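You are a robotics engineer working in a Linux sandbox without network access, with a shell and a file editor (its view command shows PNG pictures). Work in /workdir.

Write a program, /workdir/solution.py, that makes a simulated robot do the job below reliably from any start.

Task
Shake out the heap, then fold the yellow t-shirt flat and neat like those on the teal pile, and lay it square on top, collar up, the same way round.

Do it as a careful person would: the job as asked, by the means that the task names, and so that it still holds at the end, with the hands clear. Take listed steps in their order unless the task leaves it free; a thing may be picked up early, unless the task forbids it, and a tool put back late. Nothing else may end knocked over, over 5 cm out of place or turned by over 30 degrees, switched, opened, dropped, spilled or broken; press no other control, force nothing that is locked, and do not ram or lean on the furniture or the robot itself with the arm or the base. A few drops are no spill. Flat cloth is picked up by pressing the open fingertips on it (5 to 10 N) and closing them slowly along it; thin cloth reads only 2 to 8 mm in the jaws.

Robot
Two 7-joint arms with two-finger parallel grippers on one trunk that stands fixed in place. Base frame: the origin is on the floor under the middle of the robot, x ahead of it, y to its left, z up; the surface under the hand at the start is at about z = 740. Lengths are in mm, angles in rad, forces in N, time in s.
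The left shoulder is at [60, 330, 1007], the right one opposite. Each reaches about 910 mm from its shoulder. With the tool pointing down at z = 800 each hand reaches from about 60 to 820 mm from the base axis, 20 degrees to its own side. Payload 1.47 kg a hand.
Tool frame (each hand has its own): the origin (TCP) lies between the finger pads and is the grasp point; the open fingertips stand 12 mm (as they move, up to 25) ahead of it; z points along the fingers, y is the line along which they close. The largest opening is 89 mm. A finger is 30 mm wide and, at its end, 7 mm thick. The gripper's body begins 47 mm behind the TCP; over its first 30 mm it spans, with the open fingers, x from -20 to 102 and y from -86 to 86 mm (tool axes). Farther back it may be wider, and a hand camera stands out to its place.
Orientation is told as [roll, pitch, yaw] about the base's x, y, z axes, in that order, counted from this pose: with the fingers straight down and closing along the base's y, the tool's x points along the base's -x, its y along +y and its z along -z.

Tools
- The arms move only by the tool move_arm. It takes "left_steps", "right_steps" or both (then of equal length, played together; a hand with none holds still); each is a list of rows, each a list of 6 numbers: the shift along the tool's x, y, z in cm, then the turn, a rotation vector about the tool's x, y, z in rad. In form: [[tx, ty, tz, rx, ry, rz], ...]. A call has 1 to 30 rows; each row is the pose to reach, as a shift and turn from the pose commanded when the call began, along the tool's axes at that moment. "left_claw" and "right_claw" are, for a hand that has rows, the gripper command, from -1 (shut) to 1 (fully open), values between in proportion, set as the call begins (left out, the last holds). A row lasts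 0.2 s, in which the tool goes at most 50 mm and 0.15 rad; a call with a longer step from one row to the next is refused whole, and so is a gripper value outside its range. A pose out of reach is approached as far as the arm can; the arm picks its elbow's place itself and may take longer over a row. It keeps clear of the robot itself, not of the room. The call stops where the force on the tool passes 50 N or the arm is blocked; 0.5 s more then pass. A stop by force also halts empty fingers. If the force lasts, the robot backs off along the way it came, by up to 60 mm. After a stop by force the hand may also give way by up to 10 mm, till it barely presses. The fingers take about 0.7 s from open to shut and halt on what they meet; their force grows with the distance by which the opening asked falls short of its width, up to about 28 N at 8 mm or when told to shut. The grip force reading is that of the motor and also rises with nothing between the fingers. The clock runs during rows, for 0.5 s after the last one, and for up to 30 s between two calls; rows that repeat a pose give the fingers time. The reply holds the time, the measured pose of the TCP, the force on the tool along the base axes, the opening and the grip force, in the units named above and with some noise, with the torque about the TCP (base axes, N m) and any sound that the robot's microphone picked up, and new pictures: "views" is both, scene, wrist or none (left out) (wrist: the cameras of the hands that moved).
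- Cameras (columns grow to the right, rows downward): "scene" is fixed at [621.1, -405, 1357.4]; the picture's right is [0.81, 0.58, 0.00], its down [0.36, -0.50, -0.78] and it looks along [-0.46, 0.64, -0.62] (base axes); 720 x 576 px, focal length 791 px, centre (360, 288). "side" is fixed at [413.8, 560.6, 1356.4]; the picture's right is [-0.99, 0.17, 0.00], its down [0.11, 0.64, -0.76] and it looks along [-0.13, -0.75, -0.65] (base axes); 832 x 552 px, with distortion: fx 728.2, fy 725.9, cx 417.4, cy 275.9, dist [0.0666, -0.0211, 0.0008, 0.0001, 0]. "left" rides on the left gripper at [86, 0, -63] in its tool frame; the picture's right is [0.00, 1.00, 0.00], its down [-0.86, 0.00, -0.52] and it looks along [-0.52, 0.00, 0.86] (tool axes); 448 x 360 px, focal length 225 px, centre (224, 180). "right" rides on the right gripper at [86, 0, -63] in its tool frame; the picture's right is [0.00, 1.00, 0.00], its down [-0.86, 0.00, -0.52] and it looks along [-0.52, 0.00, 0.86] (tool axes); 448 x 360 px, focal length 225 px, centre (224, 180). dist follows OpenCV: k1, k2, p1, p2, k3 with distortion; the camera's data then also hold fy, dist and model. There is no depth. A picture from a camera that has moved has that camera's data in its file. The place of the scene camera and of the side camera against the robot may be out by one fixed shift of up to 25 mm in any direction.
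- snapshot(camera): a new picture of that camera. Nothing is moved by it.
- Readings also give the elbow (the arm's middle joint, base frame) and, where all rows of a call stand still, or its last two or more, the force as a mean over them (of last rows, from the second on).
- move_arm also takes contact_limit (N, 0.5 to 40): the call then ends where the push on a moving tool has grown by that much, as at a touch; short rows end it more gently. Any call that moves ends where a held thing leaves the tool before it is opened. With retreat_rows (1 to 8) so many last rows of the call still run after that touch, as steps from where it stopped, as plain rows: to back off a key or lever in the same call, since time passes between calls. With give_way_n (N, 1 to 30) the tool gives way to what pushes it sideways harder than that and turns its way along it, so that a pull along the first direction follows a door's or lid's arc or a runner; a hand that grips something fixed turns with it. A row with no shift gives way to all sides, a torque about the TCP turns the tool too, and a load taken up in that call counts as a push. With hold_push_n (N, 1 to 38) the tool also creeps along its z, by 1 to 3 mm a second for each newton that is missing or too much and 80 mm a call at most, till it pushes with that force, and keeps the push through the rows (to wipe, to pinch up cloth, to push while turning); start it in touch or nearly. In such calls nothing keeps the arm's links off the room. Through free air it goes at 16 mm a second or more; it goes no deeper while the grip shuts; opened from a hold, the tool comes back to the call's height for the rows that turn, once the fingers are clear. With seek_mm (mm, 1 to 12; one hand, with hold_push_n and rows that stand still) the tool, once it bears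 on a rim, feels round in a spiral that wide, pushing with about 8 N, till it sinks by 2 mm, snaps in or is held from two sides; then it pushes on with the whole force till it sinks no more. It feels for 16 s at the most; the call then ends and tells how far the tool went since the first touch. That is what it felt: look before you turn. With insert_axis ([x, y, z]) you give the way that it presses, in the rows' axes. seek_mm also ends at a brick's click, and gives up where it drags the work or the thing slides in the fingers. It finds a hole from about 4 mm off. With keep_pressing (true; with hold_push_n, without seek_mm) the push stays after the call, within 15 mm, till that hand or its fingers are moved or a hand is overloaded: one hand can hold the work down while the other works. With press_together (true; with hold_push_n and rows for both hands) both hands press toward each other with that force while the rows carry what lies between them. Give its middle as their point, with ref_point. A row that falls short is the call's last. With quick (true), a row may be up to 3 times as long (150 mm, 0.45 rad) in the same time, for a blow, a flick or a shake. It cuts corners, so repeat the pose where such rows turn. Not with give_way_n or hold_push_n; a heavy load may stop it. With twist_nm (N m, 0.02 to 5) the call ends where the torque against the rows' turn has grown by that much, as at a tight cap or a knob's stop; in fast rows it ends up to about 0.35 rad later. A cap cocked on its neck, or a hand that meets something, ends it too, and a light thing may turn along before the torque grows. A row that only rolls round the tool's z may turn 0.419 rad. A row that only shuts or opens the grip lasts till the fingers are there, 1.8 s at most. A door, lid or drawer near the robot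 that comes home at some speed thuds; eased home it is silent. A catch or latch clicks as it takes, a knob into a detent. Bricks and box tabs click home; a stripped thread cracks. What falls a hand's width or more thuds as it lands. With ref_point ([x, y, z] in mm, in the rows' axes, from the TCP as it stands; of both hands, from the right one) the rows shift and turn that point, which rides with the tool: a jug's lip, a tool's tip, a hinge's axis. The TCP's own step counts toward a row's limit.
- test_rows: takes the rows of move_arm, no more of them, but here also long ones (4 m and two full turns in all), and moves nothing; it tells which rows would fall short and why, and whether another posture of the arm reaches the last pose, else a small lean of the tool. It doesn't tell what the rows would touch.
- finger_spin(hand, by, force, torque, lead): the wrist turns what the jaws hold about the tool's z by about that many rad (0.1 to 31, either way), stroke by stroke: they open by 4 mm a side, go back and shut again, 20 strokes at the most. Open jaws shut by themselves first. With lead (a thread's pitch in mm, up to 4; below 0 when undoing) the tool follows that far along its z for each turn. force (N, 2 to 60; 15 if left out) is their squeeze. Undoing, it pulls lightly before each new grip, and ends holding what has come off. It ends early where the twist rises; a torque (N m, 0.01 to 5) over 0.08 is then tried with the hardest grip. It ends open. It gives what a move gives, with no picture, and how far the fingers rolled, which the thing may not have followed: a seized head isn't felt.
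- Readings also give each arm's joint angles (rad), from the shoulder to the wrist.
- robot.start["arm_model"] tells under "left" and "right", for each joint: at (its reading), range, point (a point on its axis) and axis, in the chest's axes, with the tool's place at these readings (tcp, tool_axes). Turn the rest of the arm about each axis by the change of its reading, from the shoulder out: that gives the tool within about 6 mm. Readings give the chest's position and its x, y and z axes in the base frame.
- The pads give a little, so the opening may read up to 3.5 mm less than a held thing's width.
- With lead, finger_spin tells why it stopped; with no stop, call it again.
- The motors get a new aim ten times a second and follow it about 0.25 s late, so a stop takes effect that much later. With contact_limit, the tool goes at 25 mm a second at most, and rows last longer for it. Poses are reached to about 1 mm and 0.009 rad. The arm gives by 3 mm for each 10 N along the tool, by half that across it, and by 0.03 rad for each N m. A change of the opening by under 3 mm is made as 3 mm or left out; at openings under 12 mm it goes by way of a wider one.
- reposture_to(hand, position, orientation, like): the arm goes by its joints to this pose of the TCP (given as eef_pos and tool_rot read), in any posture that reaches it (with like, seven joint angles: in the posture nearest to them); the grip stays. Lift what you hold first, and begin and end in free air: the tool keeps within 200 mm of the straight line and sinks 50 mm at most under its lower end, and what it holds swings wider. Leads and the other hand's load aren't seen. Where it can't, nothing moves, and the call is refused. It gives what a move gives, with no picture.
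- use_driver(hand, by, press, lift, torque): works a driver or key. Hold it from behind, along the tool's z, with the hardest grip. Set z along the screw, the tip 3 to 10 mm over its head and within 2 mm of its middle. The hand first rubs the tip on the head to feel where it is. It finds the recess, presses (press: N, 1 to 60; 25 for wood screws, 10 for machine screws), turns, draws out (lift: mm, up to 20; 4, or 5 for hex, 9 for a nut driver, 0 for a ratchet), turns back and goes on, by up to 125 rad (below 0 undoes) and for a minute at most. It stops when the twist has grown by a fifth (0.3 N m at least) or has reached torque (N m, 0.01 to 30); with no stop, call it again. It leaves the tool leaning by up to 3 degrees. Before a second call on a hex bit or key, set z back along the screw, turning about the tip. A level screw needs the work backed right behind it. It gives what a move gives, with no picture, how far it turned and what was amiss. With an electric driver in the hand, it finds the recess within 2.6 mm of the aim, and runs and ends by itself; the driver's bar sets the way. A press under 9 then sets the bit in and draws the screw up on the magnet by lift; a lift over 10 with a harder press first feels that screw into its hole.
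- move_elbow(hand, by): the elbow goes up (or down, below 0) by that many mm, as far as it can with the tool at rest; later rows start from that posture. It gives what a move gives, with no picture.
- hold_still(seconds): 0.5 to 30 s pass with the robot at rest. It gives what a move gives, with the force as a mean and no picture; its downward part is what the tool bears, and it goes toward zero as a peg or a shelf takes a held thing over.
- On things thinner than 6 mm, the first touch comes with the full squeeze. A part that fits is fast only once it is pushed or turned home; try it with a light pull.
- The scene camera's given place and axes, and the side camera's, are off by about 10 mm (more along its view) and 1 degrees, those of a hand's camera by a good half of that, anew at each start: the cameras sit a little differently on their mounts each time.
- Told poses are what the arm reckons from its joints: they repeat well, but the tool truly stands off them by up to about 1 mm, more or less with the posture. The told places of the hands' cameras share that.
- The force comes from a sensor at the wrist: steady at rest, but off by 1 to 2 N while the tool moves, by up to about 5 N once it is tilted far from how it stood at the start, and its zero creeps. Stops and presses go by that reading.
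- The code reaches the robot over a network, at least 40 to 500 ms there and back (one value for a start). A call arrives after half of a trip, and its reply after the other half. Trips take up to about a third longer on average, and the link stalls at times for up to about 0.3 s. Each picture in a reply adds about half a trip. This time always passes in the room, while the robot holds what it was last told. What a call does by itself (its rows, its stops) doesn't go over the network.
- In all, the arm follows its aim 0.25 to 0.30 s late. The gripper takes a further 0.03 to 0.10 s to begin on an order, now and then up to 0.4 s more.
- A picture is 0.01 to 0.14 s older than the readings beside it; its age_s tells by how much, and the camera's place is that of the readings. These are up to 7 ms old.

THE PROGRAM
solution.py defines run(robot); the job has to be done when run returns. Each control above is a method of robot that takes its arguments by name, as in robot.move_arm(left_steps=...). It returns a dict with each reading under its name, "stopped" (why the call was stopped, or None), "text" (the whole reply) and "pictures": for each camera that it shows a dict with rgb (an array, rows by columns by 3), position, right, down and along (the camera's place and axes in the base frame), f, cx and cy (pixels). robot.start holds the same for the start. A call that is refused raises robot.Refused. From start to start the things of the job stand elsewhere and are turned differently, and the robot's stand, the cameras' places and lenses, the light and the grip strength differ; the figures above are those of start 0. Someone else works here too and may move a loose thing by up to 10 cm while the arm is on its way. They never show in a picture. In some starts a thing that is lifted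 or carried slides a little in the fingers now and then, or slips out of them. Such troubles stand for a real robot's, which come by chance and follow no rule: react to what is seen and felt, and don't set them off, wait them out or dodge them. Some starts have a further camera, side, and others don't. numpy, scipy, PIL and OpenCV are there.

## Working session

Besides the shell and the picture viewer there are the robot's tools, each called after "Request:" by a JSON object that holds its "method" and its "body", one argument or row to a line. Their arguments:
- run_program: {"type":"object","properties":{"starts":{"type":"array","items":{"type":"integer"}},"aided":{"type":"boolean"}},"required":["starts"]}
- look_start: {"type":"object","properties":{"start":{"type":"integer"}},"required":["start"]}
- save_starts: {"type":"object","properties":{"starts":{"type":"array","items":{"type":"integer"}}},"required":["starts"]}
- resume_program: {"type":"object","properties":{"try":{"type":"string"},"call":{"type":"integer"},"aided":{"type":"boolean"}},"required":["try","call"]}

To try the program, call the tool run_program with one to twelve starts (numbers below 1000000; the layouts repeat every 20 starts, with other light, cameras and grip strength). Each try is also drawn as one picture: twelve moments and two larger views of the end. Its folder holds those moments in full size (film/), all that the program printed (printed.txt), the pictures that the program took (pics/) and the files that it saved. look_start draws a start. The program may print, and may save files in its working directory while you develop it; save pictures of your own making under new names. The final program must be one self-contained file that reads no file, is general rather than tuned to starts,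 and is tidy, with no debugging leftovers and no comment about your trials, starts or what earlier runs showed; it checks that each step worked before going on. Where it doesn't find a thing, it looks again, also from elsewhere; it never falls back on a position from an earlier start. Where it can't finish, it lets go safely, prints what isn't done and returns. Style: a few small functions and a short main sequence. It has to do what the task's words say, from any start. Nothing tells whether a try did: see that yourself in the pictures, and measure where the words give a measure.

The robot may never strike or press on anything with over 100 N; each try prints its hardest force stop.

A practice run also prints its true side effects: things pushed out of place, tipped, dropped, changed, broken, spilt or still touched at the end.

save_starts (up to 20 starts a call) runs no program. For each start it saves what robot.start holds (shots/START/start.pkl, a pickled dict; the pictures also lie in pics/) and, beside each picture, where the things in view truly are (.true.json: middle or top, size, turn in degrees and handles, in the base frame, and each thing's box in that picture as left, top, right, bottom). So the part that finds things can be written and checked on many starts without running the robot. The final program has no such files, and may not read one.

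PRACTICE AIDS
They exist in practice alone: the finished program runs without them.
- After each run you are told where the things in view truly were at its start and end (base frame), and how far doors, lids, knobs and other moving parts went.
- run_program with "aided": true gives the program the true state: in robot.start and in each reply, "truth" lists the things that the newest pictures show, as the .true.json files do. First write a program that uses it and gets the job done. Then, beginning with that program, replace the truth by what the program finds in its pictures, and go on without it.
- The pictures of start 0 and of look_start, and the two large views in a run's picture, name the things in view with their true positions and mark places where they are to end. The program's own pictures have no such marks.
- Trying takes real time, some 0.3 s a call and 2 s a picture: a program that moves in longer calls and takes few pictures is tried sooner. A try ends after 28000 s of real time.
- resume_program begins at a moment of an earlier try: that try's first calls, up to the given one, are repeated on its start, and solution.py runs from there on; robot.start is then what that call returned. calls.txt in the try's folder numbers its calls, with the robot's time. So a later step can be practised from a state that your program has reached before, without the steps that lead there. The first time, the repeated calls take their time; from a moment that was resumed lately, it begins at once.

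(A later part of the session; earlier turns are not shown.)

View /workdir/view/all_scene.jpg

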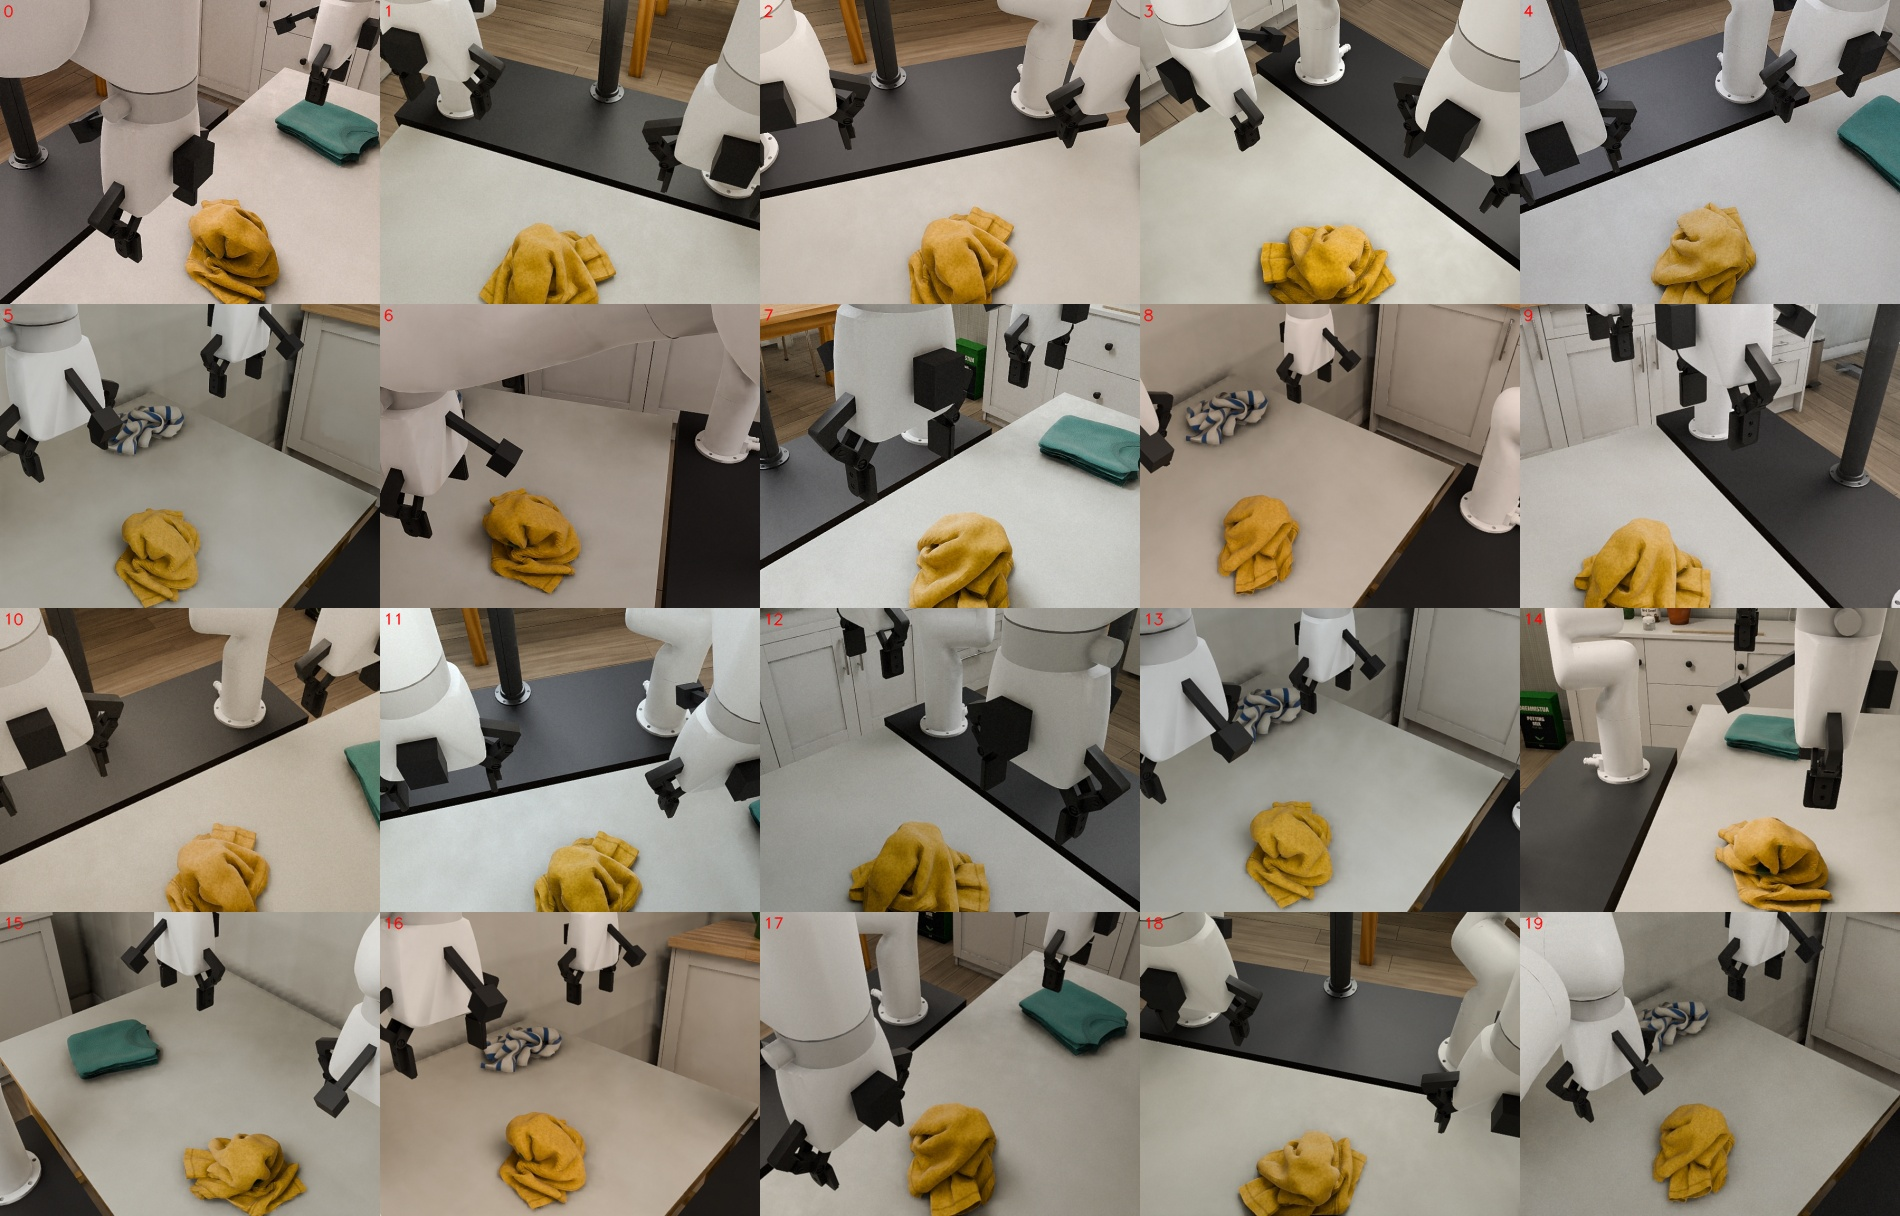

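View /workdir/view/all_side.jpg

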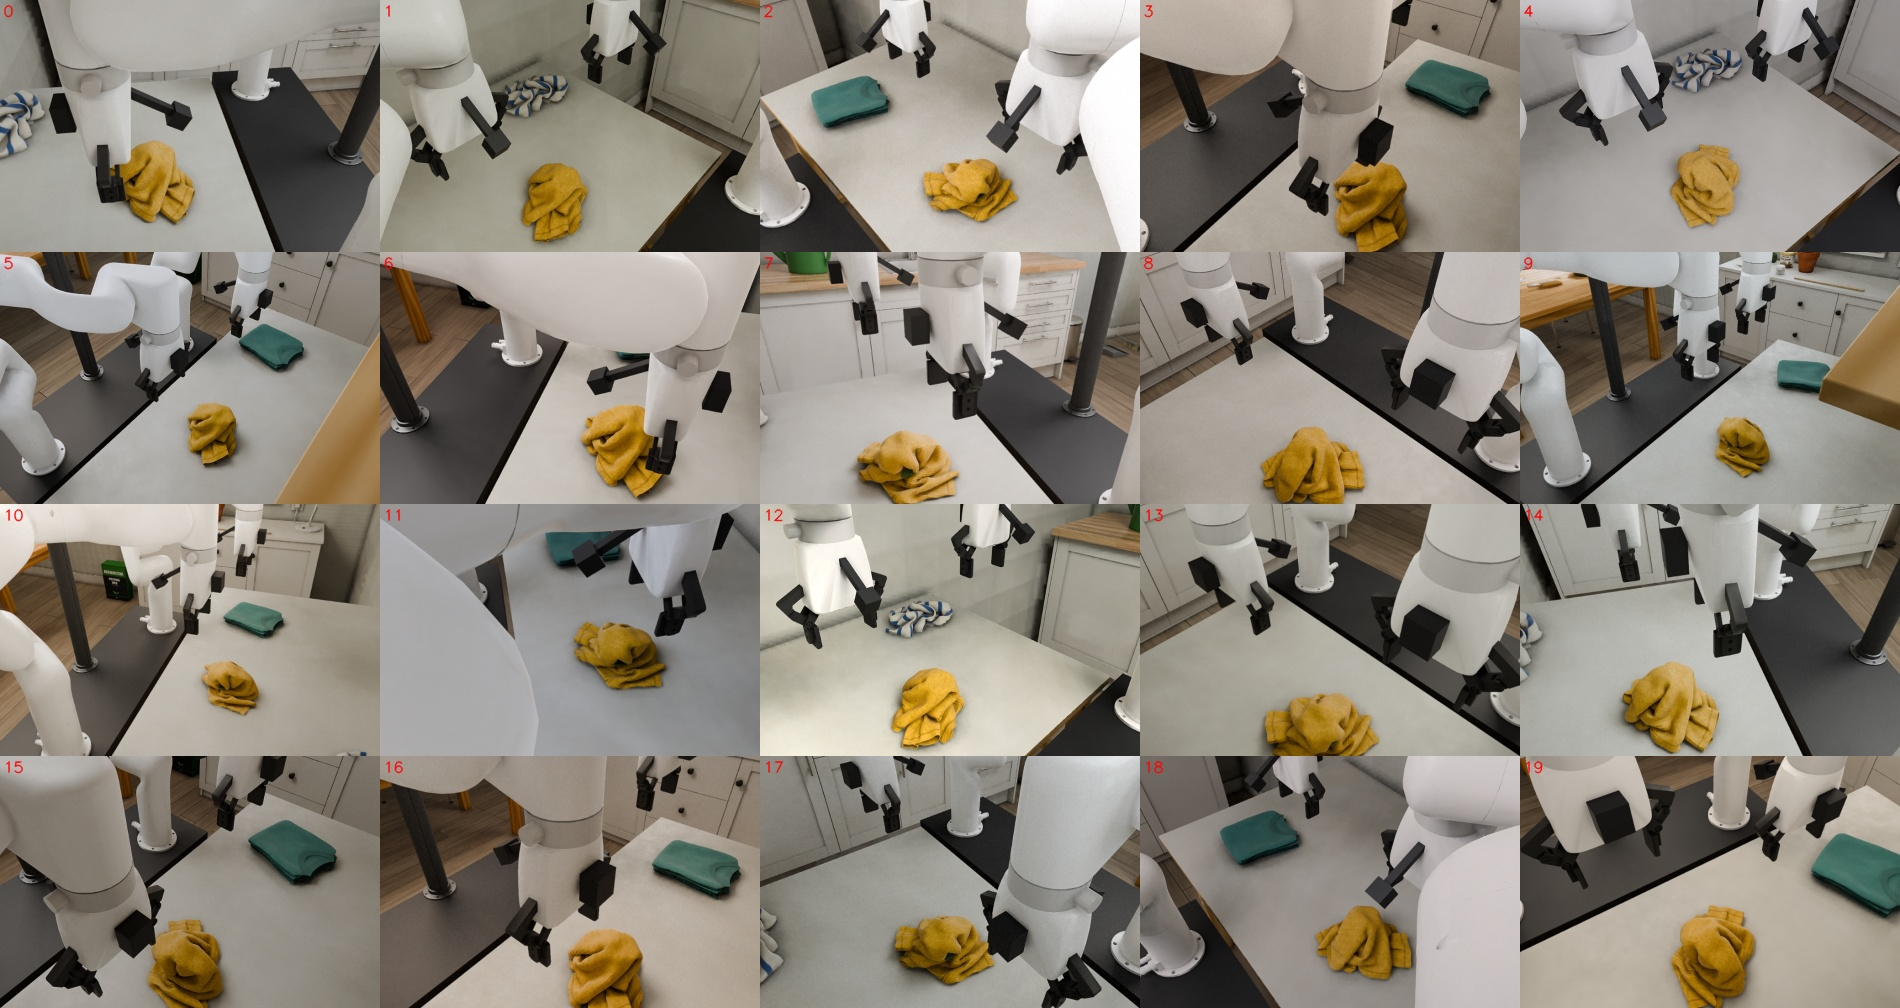

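View /workdir/view/all_left.jpg

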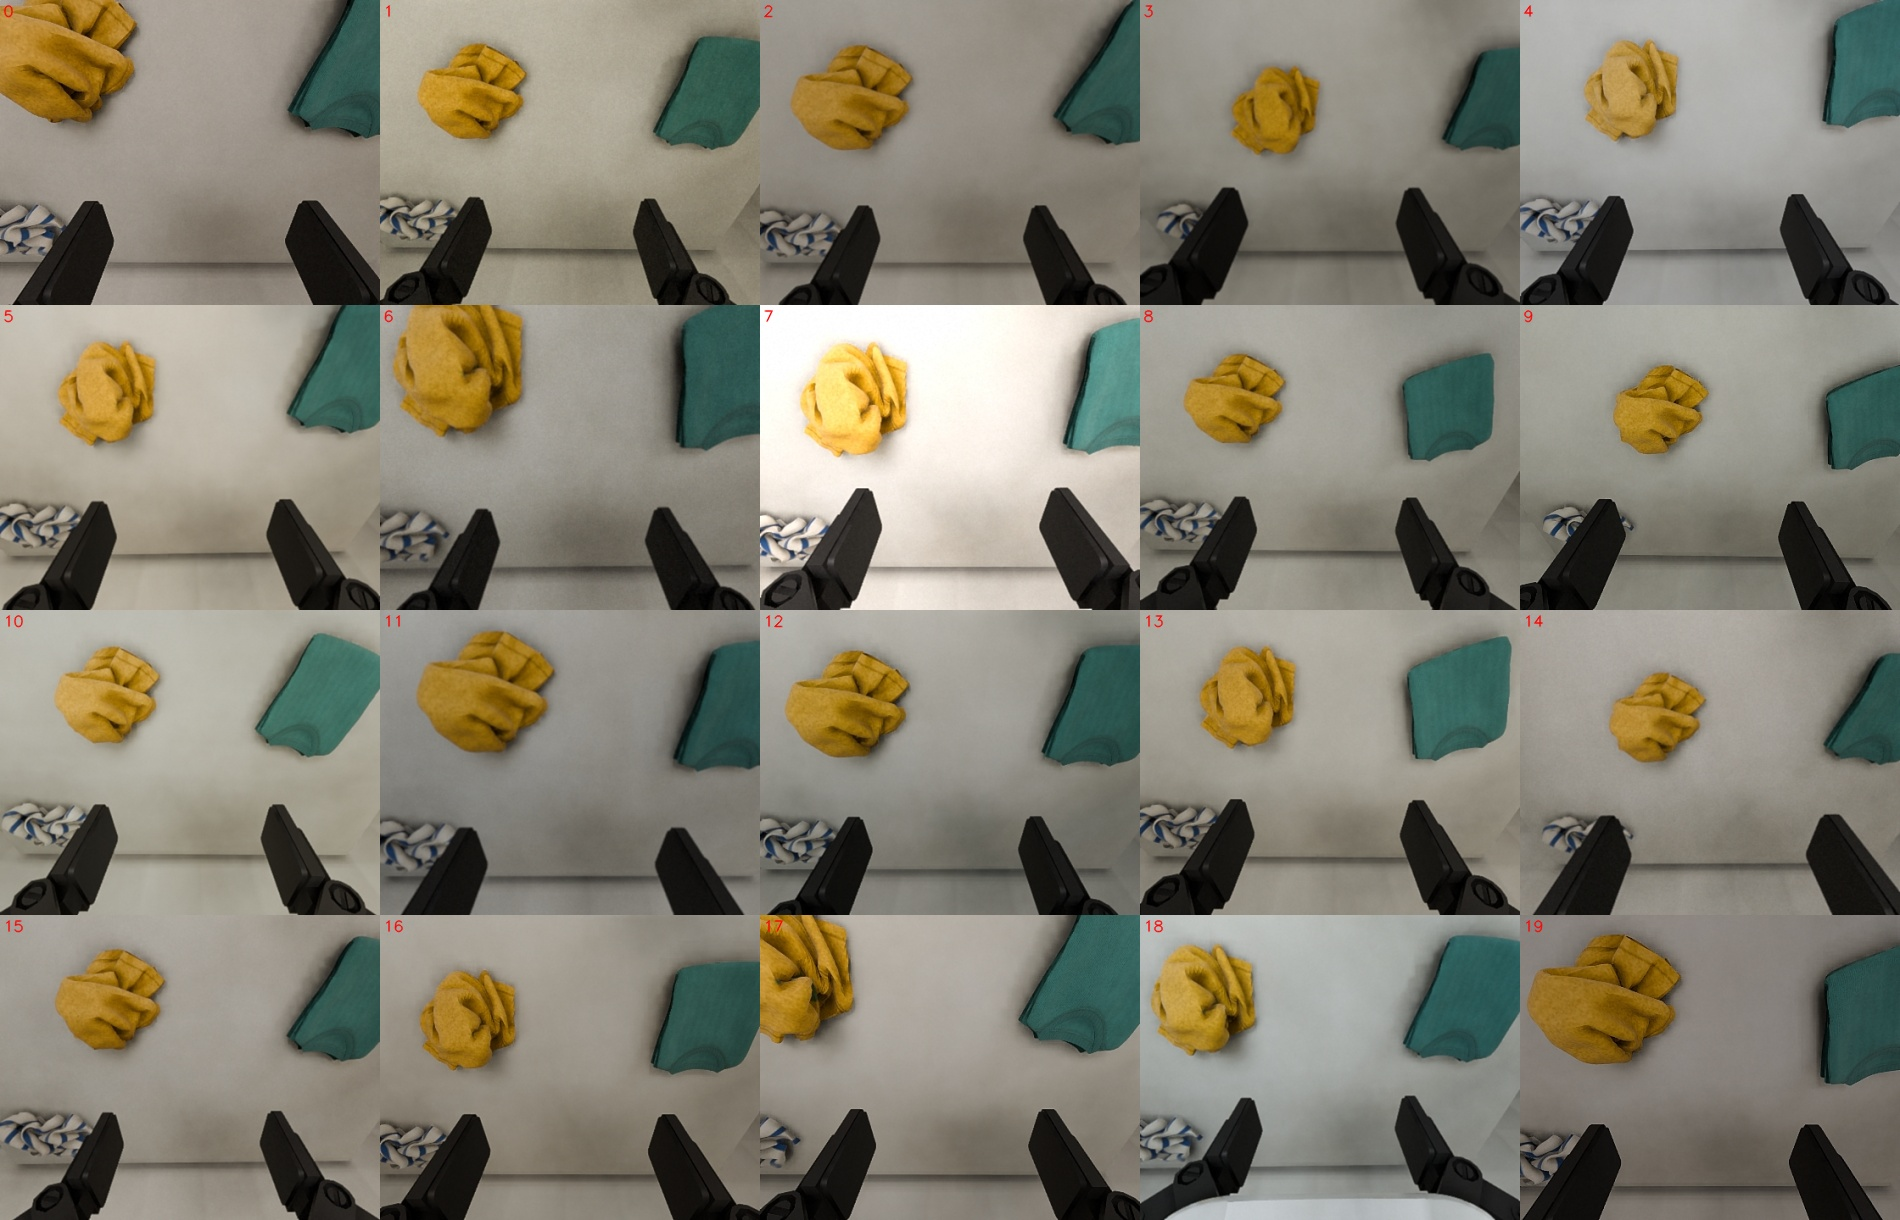

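View /workdir/view/all_right.jpg

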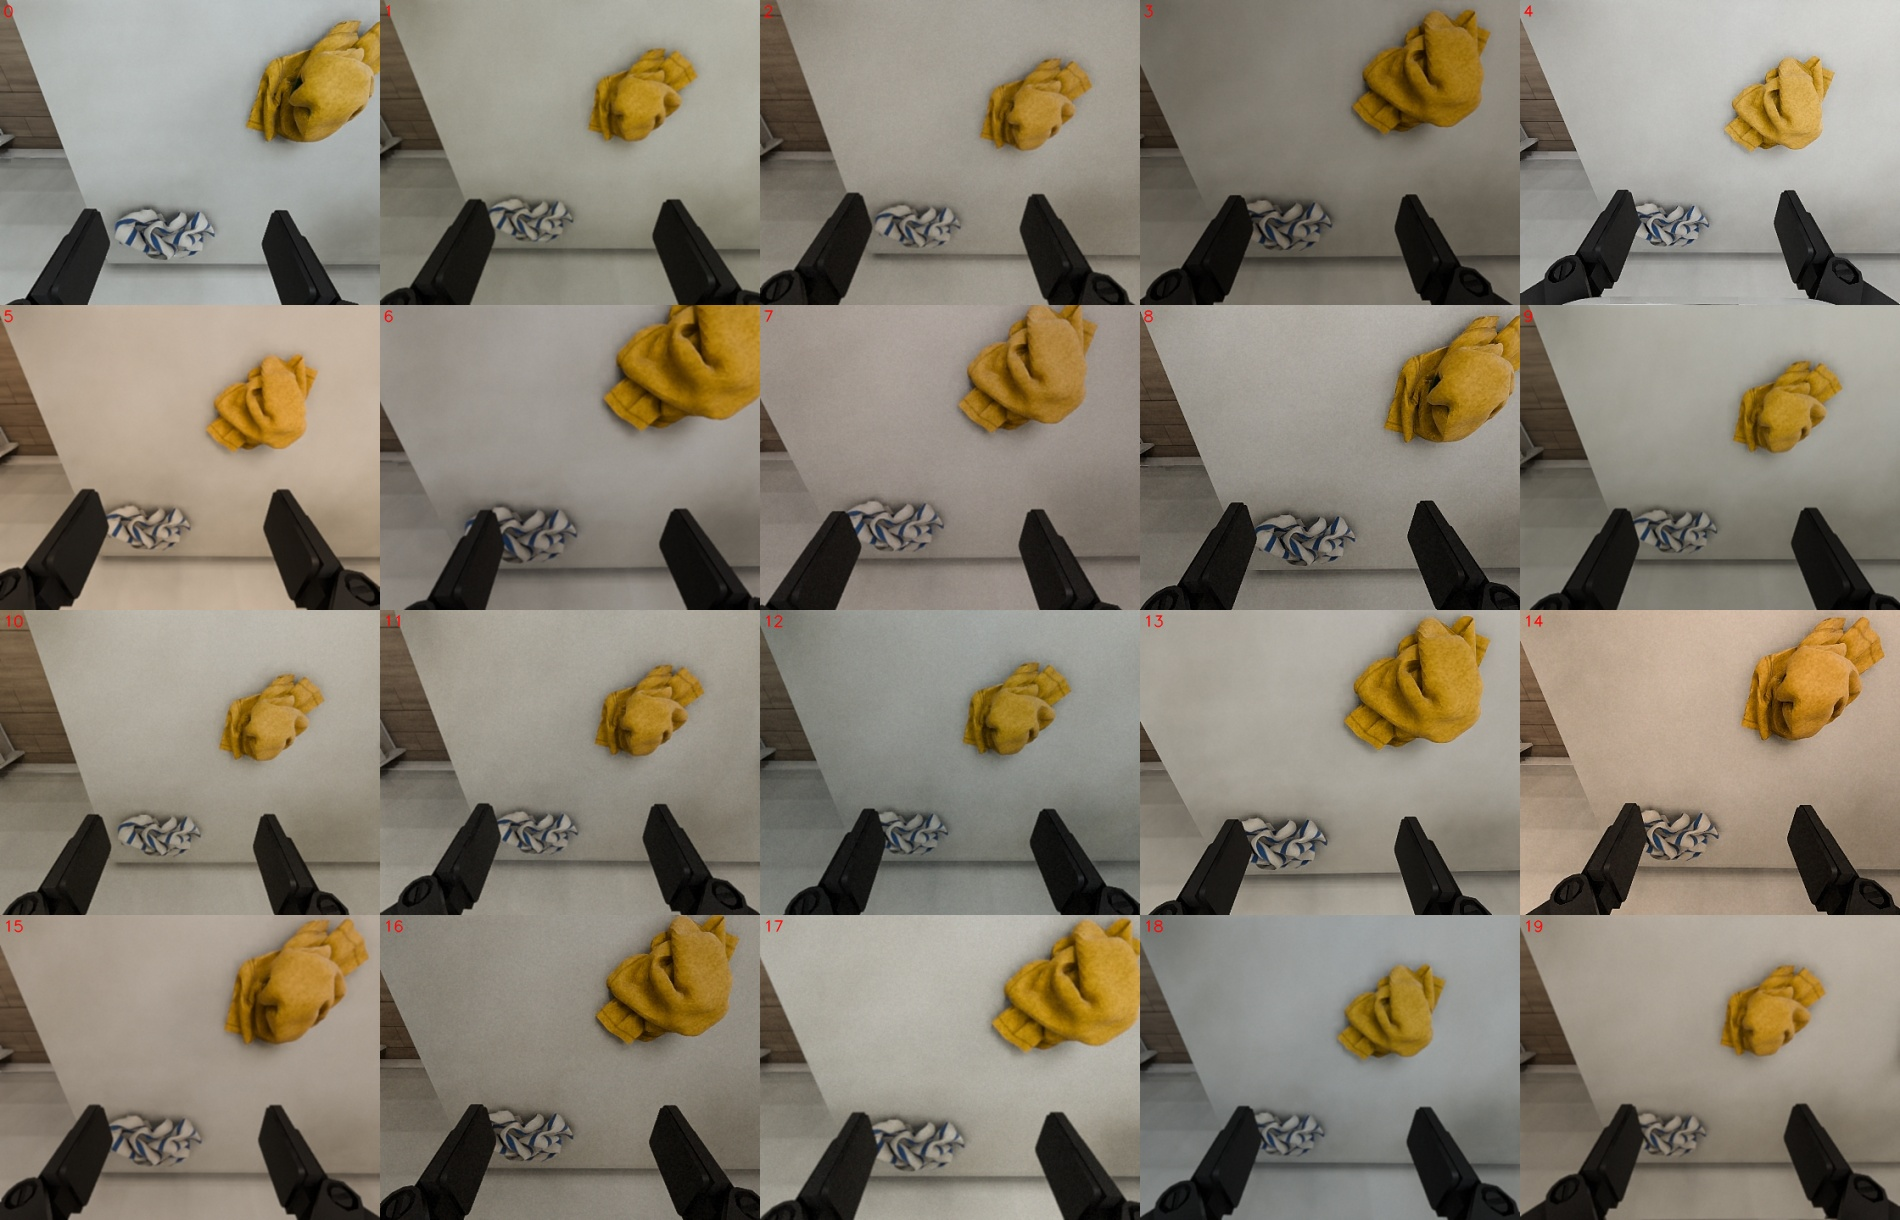

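```bash
cd /workdir; python3 - <<'E'
import pickle, numpy as np
for i in range(20):
    s=pickle.load(open(f'shots/{i}/start.pkl','rb'))
    p=s['pictures']
    print(i, s['left_eef_pos'], s['right_eef_pos'], s['chest position'][2], s['arm_model']['left']['point'][0], 'fL',p['left']['f'],'fR',p['right']['f'], 'dist' in p['left'], p['left']['rgb'].shape, 'scene',p['scene']['position'],p['scene']['f'],'dist' in p['scene'],'side',p['side']['position'], np.round(p['left']['position']-s['left_eef_pos']), p['left']['along'])
E
cat > dev/lib0.py <<'E'
import time, json, pickle
import numpy as np
import cv2
from scipy.spatial.transform import Rotation as Rot, Slerp

HANDS = ("left", "right")
R0 = Rot.from_matrix(np.diag([-1.0, 1.0, -1.0]))

def ori(yaw=0.0, pitch=0.0, roll=0.0):
    return Rot.from_euler("xyz", [roll, pitch, yaw], degrees=True) * R0

class Bot:
    def __init__(self, robot):
        self.robot = robot
        self.r = robot.start
        self.n = 0
        self.t0 = time.time()
        self.truth = robot.start.get("truth")
    def pos(self, h): return np.array(self.r[h + "_eef_pos"], float)
    def rot(self, h): return Rot.from_euler("xyz", self.r[h + "_tool_rot"]) * R0
    def width(self, h): return self.r[h + "_grip_width"]
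    def force(self, h): return np.array(self.r[h + "_wrist_force"])
    def take(self, r, tag=""):
        if "left_eef_pos" in r: self.r = r
        if r.get("truth"): self.truth = r["truth"]
        self.n += 1
        print(f"#{self.n} {tag} t={r.get('time_s')} wall={time.time()-self.t0:.0f} stop={r.get('stopped')}",
              *[f"{h[0]}:{np.round(self.pos(h)).astype(int)} w{self.width(h)} F{self.force(h)}" for h in HANDS])
        return r
    def rows(self, h, poses):
        p0, inv = self.pos(h), self.rot(h).inv()
        return [[*map(float, inv.apply(p - p0) / 10), *map(float, (inv * q).as_rotvec())] for p, q in poses]
    def play(self, paths, claws=None, tag="", **kw):
        n = len(next(iter(paths.values())))
        for i in range(0, n, 30):
            a = dict(kw)
            for h, path in paths.items():
                a[h + "_steps"] = self.rows(h, path[i:i + 30])
                if claws and h in claws: a[h + "_claw"] = claws[h]
            r = self.take(self.robot.move_arm(**a), tag)
            if r["stopped"]: break
        return r
    def go(self, step=44.0, turn=0.13, claws=None, hold=0, tag="", kw=None, **goals):
        """goals: hand -> (pos, rot) or list of these"""
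        goals = {h: (g if isinstance(g, list) else [g]) for h, g in goals.items()}
        cur = {h: (self.pos(h), self.rot(h)) for h in goals}
        paths = {h: [] for h in goals}
        for k in range(max(len(g) for g in goals.values())):
            nxt = {}
            for h, g in goals.items():
                p, q = g[min(k, len(g) - 1)]
                nxt[h] = (cur[h][0] if p is None else np.array(p, float), cur[h][1] if q is None else q)
            n = max(1, *[int(np.ceil(max(np.linalg.norm(nxt[h][0] - cur[h][0]) / step, (cur[h][1].inv() * nxt[h][1]).magnitude() / turn))) for h in goals])
            for h in goals:
                rv = (cur[h][1].inv() * nxt[h][1]).as_rotvec()
                paths[h] += [(cur[h][0] + (nxt[h][0] - cur[h][0]) * i / n, cur[h][1] * Rot.from_rotvec(rv * i / n)) for i in range(1, n + 1)]
            cur = nxt
        for h in goals: paths[h] += [cur[h]] * hold
        return self.play(paths, claws, tag, **(kw or {}))
    def claw(self, n=4, tag="claw", kw=None, **c):
        return self.play({h: [(self.pos(h), self.rot(h))] * n for h in c}, c, tag, **(kw or {}))
    def snap(self, cam):
        r = self.take(self.robot.snapshot(camera=cam), "snap " + cam)
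        if r.get("truth"): print("   truth", [t for t in r["truth"] if "yellow" in t["name"]])
        return r["pictures"][cam]
E
cat > dev/e1.py <<'E'
def run(robot):
    b = Bot(robot)
    print(robot.start.keys(), robot.start.get("truth"))
    b.go(left=((400, 500, 960), ori(0, 31)), right=((330, 0, 1100), ori(0, 31)))
    print(b.r["text"])
    b.snap("left"); b.snap("right")
    b.go(left=((400, 400, 1250), ori(0, 25)), right=((400, -200, 1250), ori(0, 25)))
    b.snap("left"); b.snap("right")
    b.go(left=((400, 300, 790), ori(0, 0)), right=((417, 41, 880), ori(0, 0)))
    b.go(left=((400, 300, 740), ori(0, 0)), kw=dict(contact_limit=5))
    print(b.r["text"])
    b.go(left=((300, 500, 1050), ori(0, 0)))
    b.go(right=((417, 41, 790), ori(0, 0)))
    b.claw(right=-1)
    print(b.r["text"])
    b.go(right=((417, 0, 1350), ori(0, 0)))
    b.go(left=((417, 400, 1050), ori(-90, -59)))
    print(b.r["text"])
    b.snap("left"); b.snap("scene"); b.snap("side"); b.snap("right")
E
cat dev/lib0.py dev/e1.py > solution.py
```

```text
0 [466.7, 238.5, 1020.7] [430.8, -169.3, 1027.6] 1007.3 [60.0, 330.0, 0.0] fL 225.3 fR 225.3 False (360, 448, 3) scene [ 621.1 -405.  1357.4] 791.3 False side [ 413.8  560.6 1356.4] [-86.  -1.  63.] [ 0.5169  0.     -0.856 ]
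1 [395.6, 240.7, 1092.0] [380.2, -96.1, 1108.1] 1007.0 [60.0, 330.0, 0.0] fL 225.3 fR 225.3 False (360, 448, 3) scene [ 690.8  192.9 1457.3] 791.3 False side [  32.   391.5 1461.3] [-86.   1.  63.] [ 0.5157  0.0011 -0.8568]
2 [403.3, 226.7, 1050.5] [369.0, -131.8, 1089.5] 1007.1 [60.0, 330.0, 0.0] fL 225.3 fR 225.3 False (360, 448, 3) scene [ 700.5  -49.7 1445.4] 791.3 False side [  50.6 -291.1 1448.6] [-86.  -1.  63.] [ 5.161e-01 -5.000e-04 -8.565e-01]
3 [350.7, 174.3, 1101.8] [450.4, -107.0, 1036.5] 1007.1 [60.0, 330.0, 0.0] fL 225.3 fR 225.3 False (360, 448, 3) scene [ 613.9  260.9 1446.8] 791.3 False side [ 588.6 -325.5 1379.3] [-87.   0.  63.] [ 5.176e-01 -7.000e-04 -8.556e-01]
4 [409.7, 216.0, 1090.9] [380.9, -91.2, 1080.2] 1006.9 [60.0, 330.0, 0.0] fL 225.3 fR 225.3 False (360, 448, 3) scene [ 661.   -70.9 1467.3] 791.3 False side [  22.   324.4 1470.7] [-87.  -1.  63.] [ 0.5168  0.0012 -0.8562]
5 [407.3, 220.1, 1084.9] [379.7, -94.2, 1093.1] 1007.2 [60.0, 330.0, 0.0] fL 225.3 fR 225.3 False (360, 448, 3) scene [  -1.5  432.2 1382.6] 791.3 False side [ 733.8 -463.9 1670.9] [-87.   0.  62.] [ 0.5172 -0.0019 -0.8559]
6 [472.0, 224.2, 1008.2] [481.2, -107.7, 1006.3] 1007.0 [60.0, 330.0, 0.0] fL 225.3 fR 225.3 False (360, 448, 3) scene [ 229.9  534.2 1368.4] 791.3 False side [ 425.5 -418.4 1367.8] [-87.  -0.  63.] [ 5.161e-01 -1.000e-04 -8.565e-01]
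7 [397.2, 237.4, 1037.0] [455.9, -79.9, 1049.0] 1007.0 [60.0, 330.0, 0.0] fL 225.3 fR 225.3 False (360, 448, 3) scene [ 695.7 -314.3 1289.4] 791.3 False side [ 541.9  596.8 1258.2] [-87.  -1.  62.] [ 5.182e-01 -6.000e-04 -8.553e-01]
8 [388.5, 252.5, 1111.9] [433.4, -160.6, 1019.8] 1007.0 [60.0, 330.0, 0.0] fL 225.3 fR 225.3 False (360, 448, 3) scene [   8.7  410.2 1452.4] 791.3 False side [ 669.9  336.8 1449.9] [-86.   0.  63.] [ 0.5171  0.002  -0.856 ]
9 [358.4, 158.3, 1105.8] [376.7, -108.3, 1100.5] 1006.9 [60.0, 330.0, 0.0] fL 225.3 fR 225.3 False (360, 448, 3) scene [ 557.9  474.6 1299.5] 791.3 False side [ 781.4 -622.5 1496.6] [-86.   1.  62.] [ 5.170e-01  4.000e-04 -8.559e-01]
10 [406.8, 220.8, 1100.0] [366.7, -137.4, 1107.1] 1006.9 [60.0, 330.0, 0.0] fL 225.3 fR 225.3 False (360, 448, 3) scene [ 692.9 -150.1 1451.1] 791.3 False side [ 575.8 -771.7 1496.5] [-86.  -0.  63.] [ 0.5149  0.0011 -0.8573]
11 [425.4, 182.3, 1036.8] [375.2, -113.7, 1097.3] 1006.9 [60.0, 330.0, 0.0] fL 225.3 fR 225.3 False (360, 448, 3) scene [ 655.  -36. 1466.] 791.3 False side [ 212.3 -390.8 1410.3] [-86.   1.  63.] [ 0.5166  0.001  -0.8562]
12 [403.3, 227.0, 1052.7] [382.3, -85.0, 1095.4] 1006.9 [60.0, 330.0, 0.0] fL 225.3 fR 225.3 False (360, 448, 3) scene [ 670.4  429.8 1324.1] 791.3 False side [ -65.9  445.7 1327.6] [-87.   1.  63.] [ 5.176e-01 -5.000e-04 -8.557e-01]
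13 [404.9, 223.9, 1086.1] [453.8, -90.1, 1017.5] 1007.1 [60.0, 330.0, 0.0] fL 225.3 fR 225.3 False (360, 448, 3) scene [  54.4  418.2 1412.3] 791.3 False side [ 669.4  326.7 1409.8] [-86.   1.  62.] [ 0.5178  0.001  -0.8555]
14 [352.5, 171.0, 1111.6] [448.8, -112.4, 1035.6] 1006.9 [60.0, 330.0, 0.0] fL 225.3 fR 225.3 False (360, 448, 3) scene [ 383.7 -511.3 1265. ] 791.3 False side [ 422.8  470.8 1383.7] [-87.  -0.  63.] [ 5.179e-01  2.000e-04 -8.555e-01]
15 [415.6, 203.5, 1083.4] [445.3, -125.7, 1034.7] 1006.9 [60.0, 330.0, 0.0] fL 225.3 fR 225.3 False (360, 448, 3) scene [  22.7 -293.4 1428.2] 791.3 False side [ 646.  -243.1 1424.5] [-87.  -0.  63.] [ 0.5175  0.0011 -0.8557]
16 [378.9, 264.6, 1075.3] [451.0, -104.0, 1041.6] 1006.9 [60.0, 330.0, 0.0] fL 225.3 fR 225.3 False (360, 448, 3) scene [ -39.6  507.1 1304.3] 791.3 False side [ 643.3 -316.6 1356.3] [-87.   1.  62.] [ 0.519  -0.0026 -0.8547]
17 [467.1, 312.2, 1022.2] [444.2, -127.9, 1025.1] 1006.8 [60.0, 330.0, 0.0] fL 225.3 fR 225.3 False (360, 448, 3) scene [ 695.4 -272.9 1390.3] 791.3 False side [ 691.8  459.5 1390.8] [-85.   1.  62.] [ 0.517  0.001 -0.856]
18 [421.7, 293.8, 1051.2] [385.6, -69.3, 1098.4] 1007.0 [60.0, 330.0, 0.0] fL 225.3 fR 225.3 False (360, 448, 3) scene [ 684.7  190.4 1478.9] 791.3 False side [  86.  -216.  1480.5] [-86.   0.  61.] [ 5.176e-01  6.000e-04 -8.557e-01]
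19 [418.8, 197.7, 1013.8] [383.0, -83.1, 1101.2] 1007.0 [60.0, 330.0, 0.0] fL 225.3 fR 225.3 False (360, 448, 3) scene [  16.2  392.  1412.6] 791.3 False side [ 685.3 -145.4 1406.3] [-86.  -1.  62.] [ 0.5189  0.0015 -0.8548]
```

Request:
{"method": "run_program", "body": {
  "starts": [0],
  "aided": true
}}

```text
start 0: the program ran to its end; ended at 23 s after 17 calls; force stops 0; side effects: tee is still touched; picture: runs/002_start0/film.png
truly, at the start (base frame, mm): yellow t-shirt middle [417.0, 41.0, 772.0], its own corners (two of the hem, then the upper outer ends) [[496.0, 46.0, 741.0], [424.0, 37.0, 741.0], [368.0, 139.0, 741.0], [472.0, -36.0, 741.0]], the middle of its top edge [333.0, 63.0, 745.0], 20% lying open; folded teal t-shirt middle [425.0, 508.0, 771.0], turned -100.0 degrees; folded teal t-shirt middle [435.0, 505.0, 750.0], turned -103.0 degrees
truly, at the end (base frame, mm): yellow t-shirt middle [418.0, 6.0, 1203.0], its own corners (two of the hem, then the upper outer ends) [[496.0, 42.0, 1140.0], [447.0, 24.0, 1186.0], [346.0, 60.0, 1150.0], [461.0, -22.0, 1044.0]], the middle of its top edge [323.0, 6.0, 1179.0], 13% lying open; folded teal t-shirt middle [425.0, 508.0, 771.0], turned -100.0 degrees; folded teal t-shirt middle [435.0, 505.0, 750.0], turned -103.0 degrees
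s the arm can: row 7 (row 7: joint 2, 7 at its end (1 is at the shoulder); short by 3.0 mm and 0.035 rad)
right_eef_pos: [416.1, 7.4, 1258.9]
right_tool_rot: [-0.002, -0.002, 0.004]
right_wrist_force: [-0.2, -0.1, -0.6]
right_wrist_torque: [0.03, -0.03, 0.0]
right_grip_width: 13.2
right_grasp_force: 27.0
right_joint angles: [0.935, 0.529, -0.56, 0.419, 0.342, 2.232, -2.491]
right_elbow: [193.0, -196.9, 1237.8]
left joints allow a turn about the tool's z of: [0.0, -6.283]
chest position: [0.0, 0.0, 1007.3]
chest axes: [[1.0, -0.0001, 0.0], [0.0001, 1.0, 0.0], [0.0, 0.0, 1.0]]
#14 snap left t=None wall=127 stop=None l:[ 356  452 1050] w88.8 F[-0.2  0.3 -0.5] r:[ 416    7 1259] w13.2 F[-0.2 -0.1 -0.6]
   truth [{'name': 'yellow t-shirt', 'centre': [419.0, 6.0, 1203.0], 'corners': [[322.0, -11.0, 1179.0], [520.0, -12.0, 1107.0], [490.0, 64.0, 1169.0], [334.0, 63.0, 1157.0]], 'top_z': 1295.0, 'own_corners': [[496.0, 42.0, 1140.0], [447.0, 24.0, 1186.0], [346.0, 59.0, 1150.0], [461.0, -23.0, 1044.0]], 'lies_open': 0.12, 'neck': [324.0, 6.0, 1179.0]}]
#15 snap scene t=None wall=129 stop=None l:[ 356  452 1050] w88.8 F[-0.2  0.3 -0.5] r:[ 416    7 1259] w13.2 F[-0.2 -0.1 -0.6]
   truth [{'name': 'yellow t-shirt', 'centre': [419.0, 6.0, 1203.0], 'corners': [[322.0, -10.0, 1179.0], [520.0, -10.0, 1107.0], [490.0, 64.0, 1169.0], [334.0, 63.0, 1157.0]], 'top_z': 1295.0, 'own_corners': [[497.0, 41.0, 1140.0], [447.0, 24.0, 1187.0], [346.0, 60.0, 1150.0], [462.0, -23.0, 1044.0]], 'lies_open': 0.13, 'neck': [323.0, 6.0, 1179.0]}]
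#16 snap side t=None wall=132 stop=None l:[ 356  452 1050] w88.8 F[-0.2  0.3 -0.5] r:[ 416    7 1259] w13.2 F[-0.2 -0.1 -0.6]
   truth [{'name': 'yellow t-shirt', 'centre': [419.0, 6.0, 1203.0], 'corners': [[334.0, 63.0, 1157.0], [322.0, -10.0, 1179.0], [519.0, -10.0, 1107.0], [489.0, 65.0, 1169.0]], 'top_z': 1295.0, 'own_corners': [[496.0, 42.0, 1140.0], [447.0, 24.0, 1187.0], [346.0, 60.0, 1150.0], [462.0, -23.0, 1044.0]], 'lies_open': 0.13, 'neck': [323.0, 6.0, 1179.0]}]
#17 snap right t=None wall=134 stop=None l:[ 356  452 1050] w88.8 F[-0.2  0.3 -0.5] r:[ 416    7 1259] w13.2 F[-0.2 -0.1 -0.6]
   truth [{'name': 'yellow t-shirt', 'centre': [418.0, 6.0, 1203.0], 'corners': [[322.0, -10.0, 1179.0], [519.0, -10.0, 1107.0], [489.0, 65.0, 1169.0], [334.0, 63.0, 1157.0]], 'top_z': 1295.0, 'own_corners': [[496.0, 42.0, 1140.0], [447.0, 24.0, 1186.0], [346.0, 60.0, 1150.0], [461.0, -22.0, 1044.0]], 'lies_open': 0.13, 'neck': [323.0, 6.0, 1178.0]}]
```

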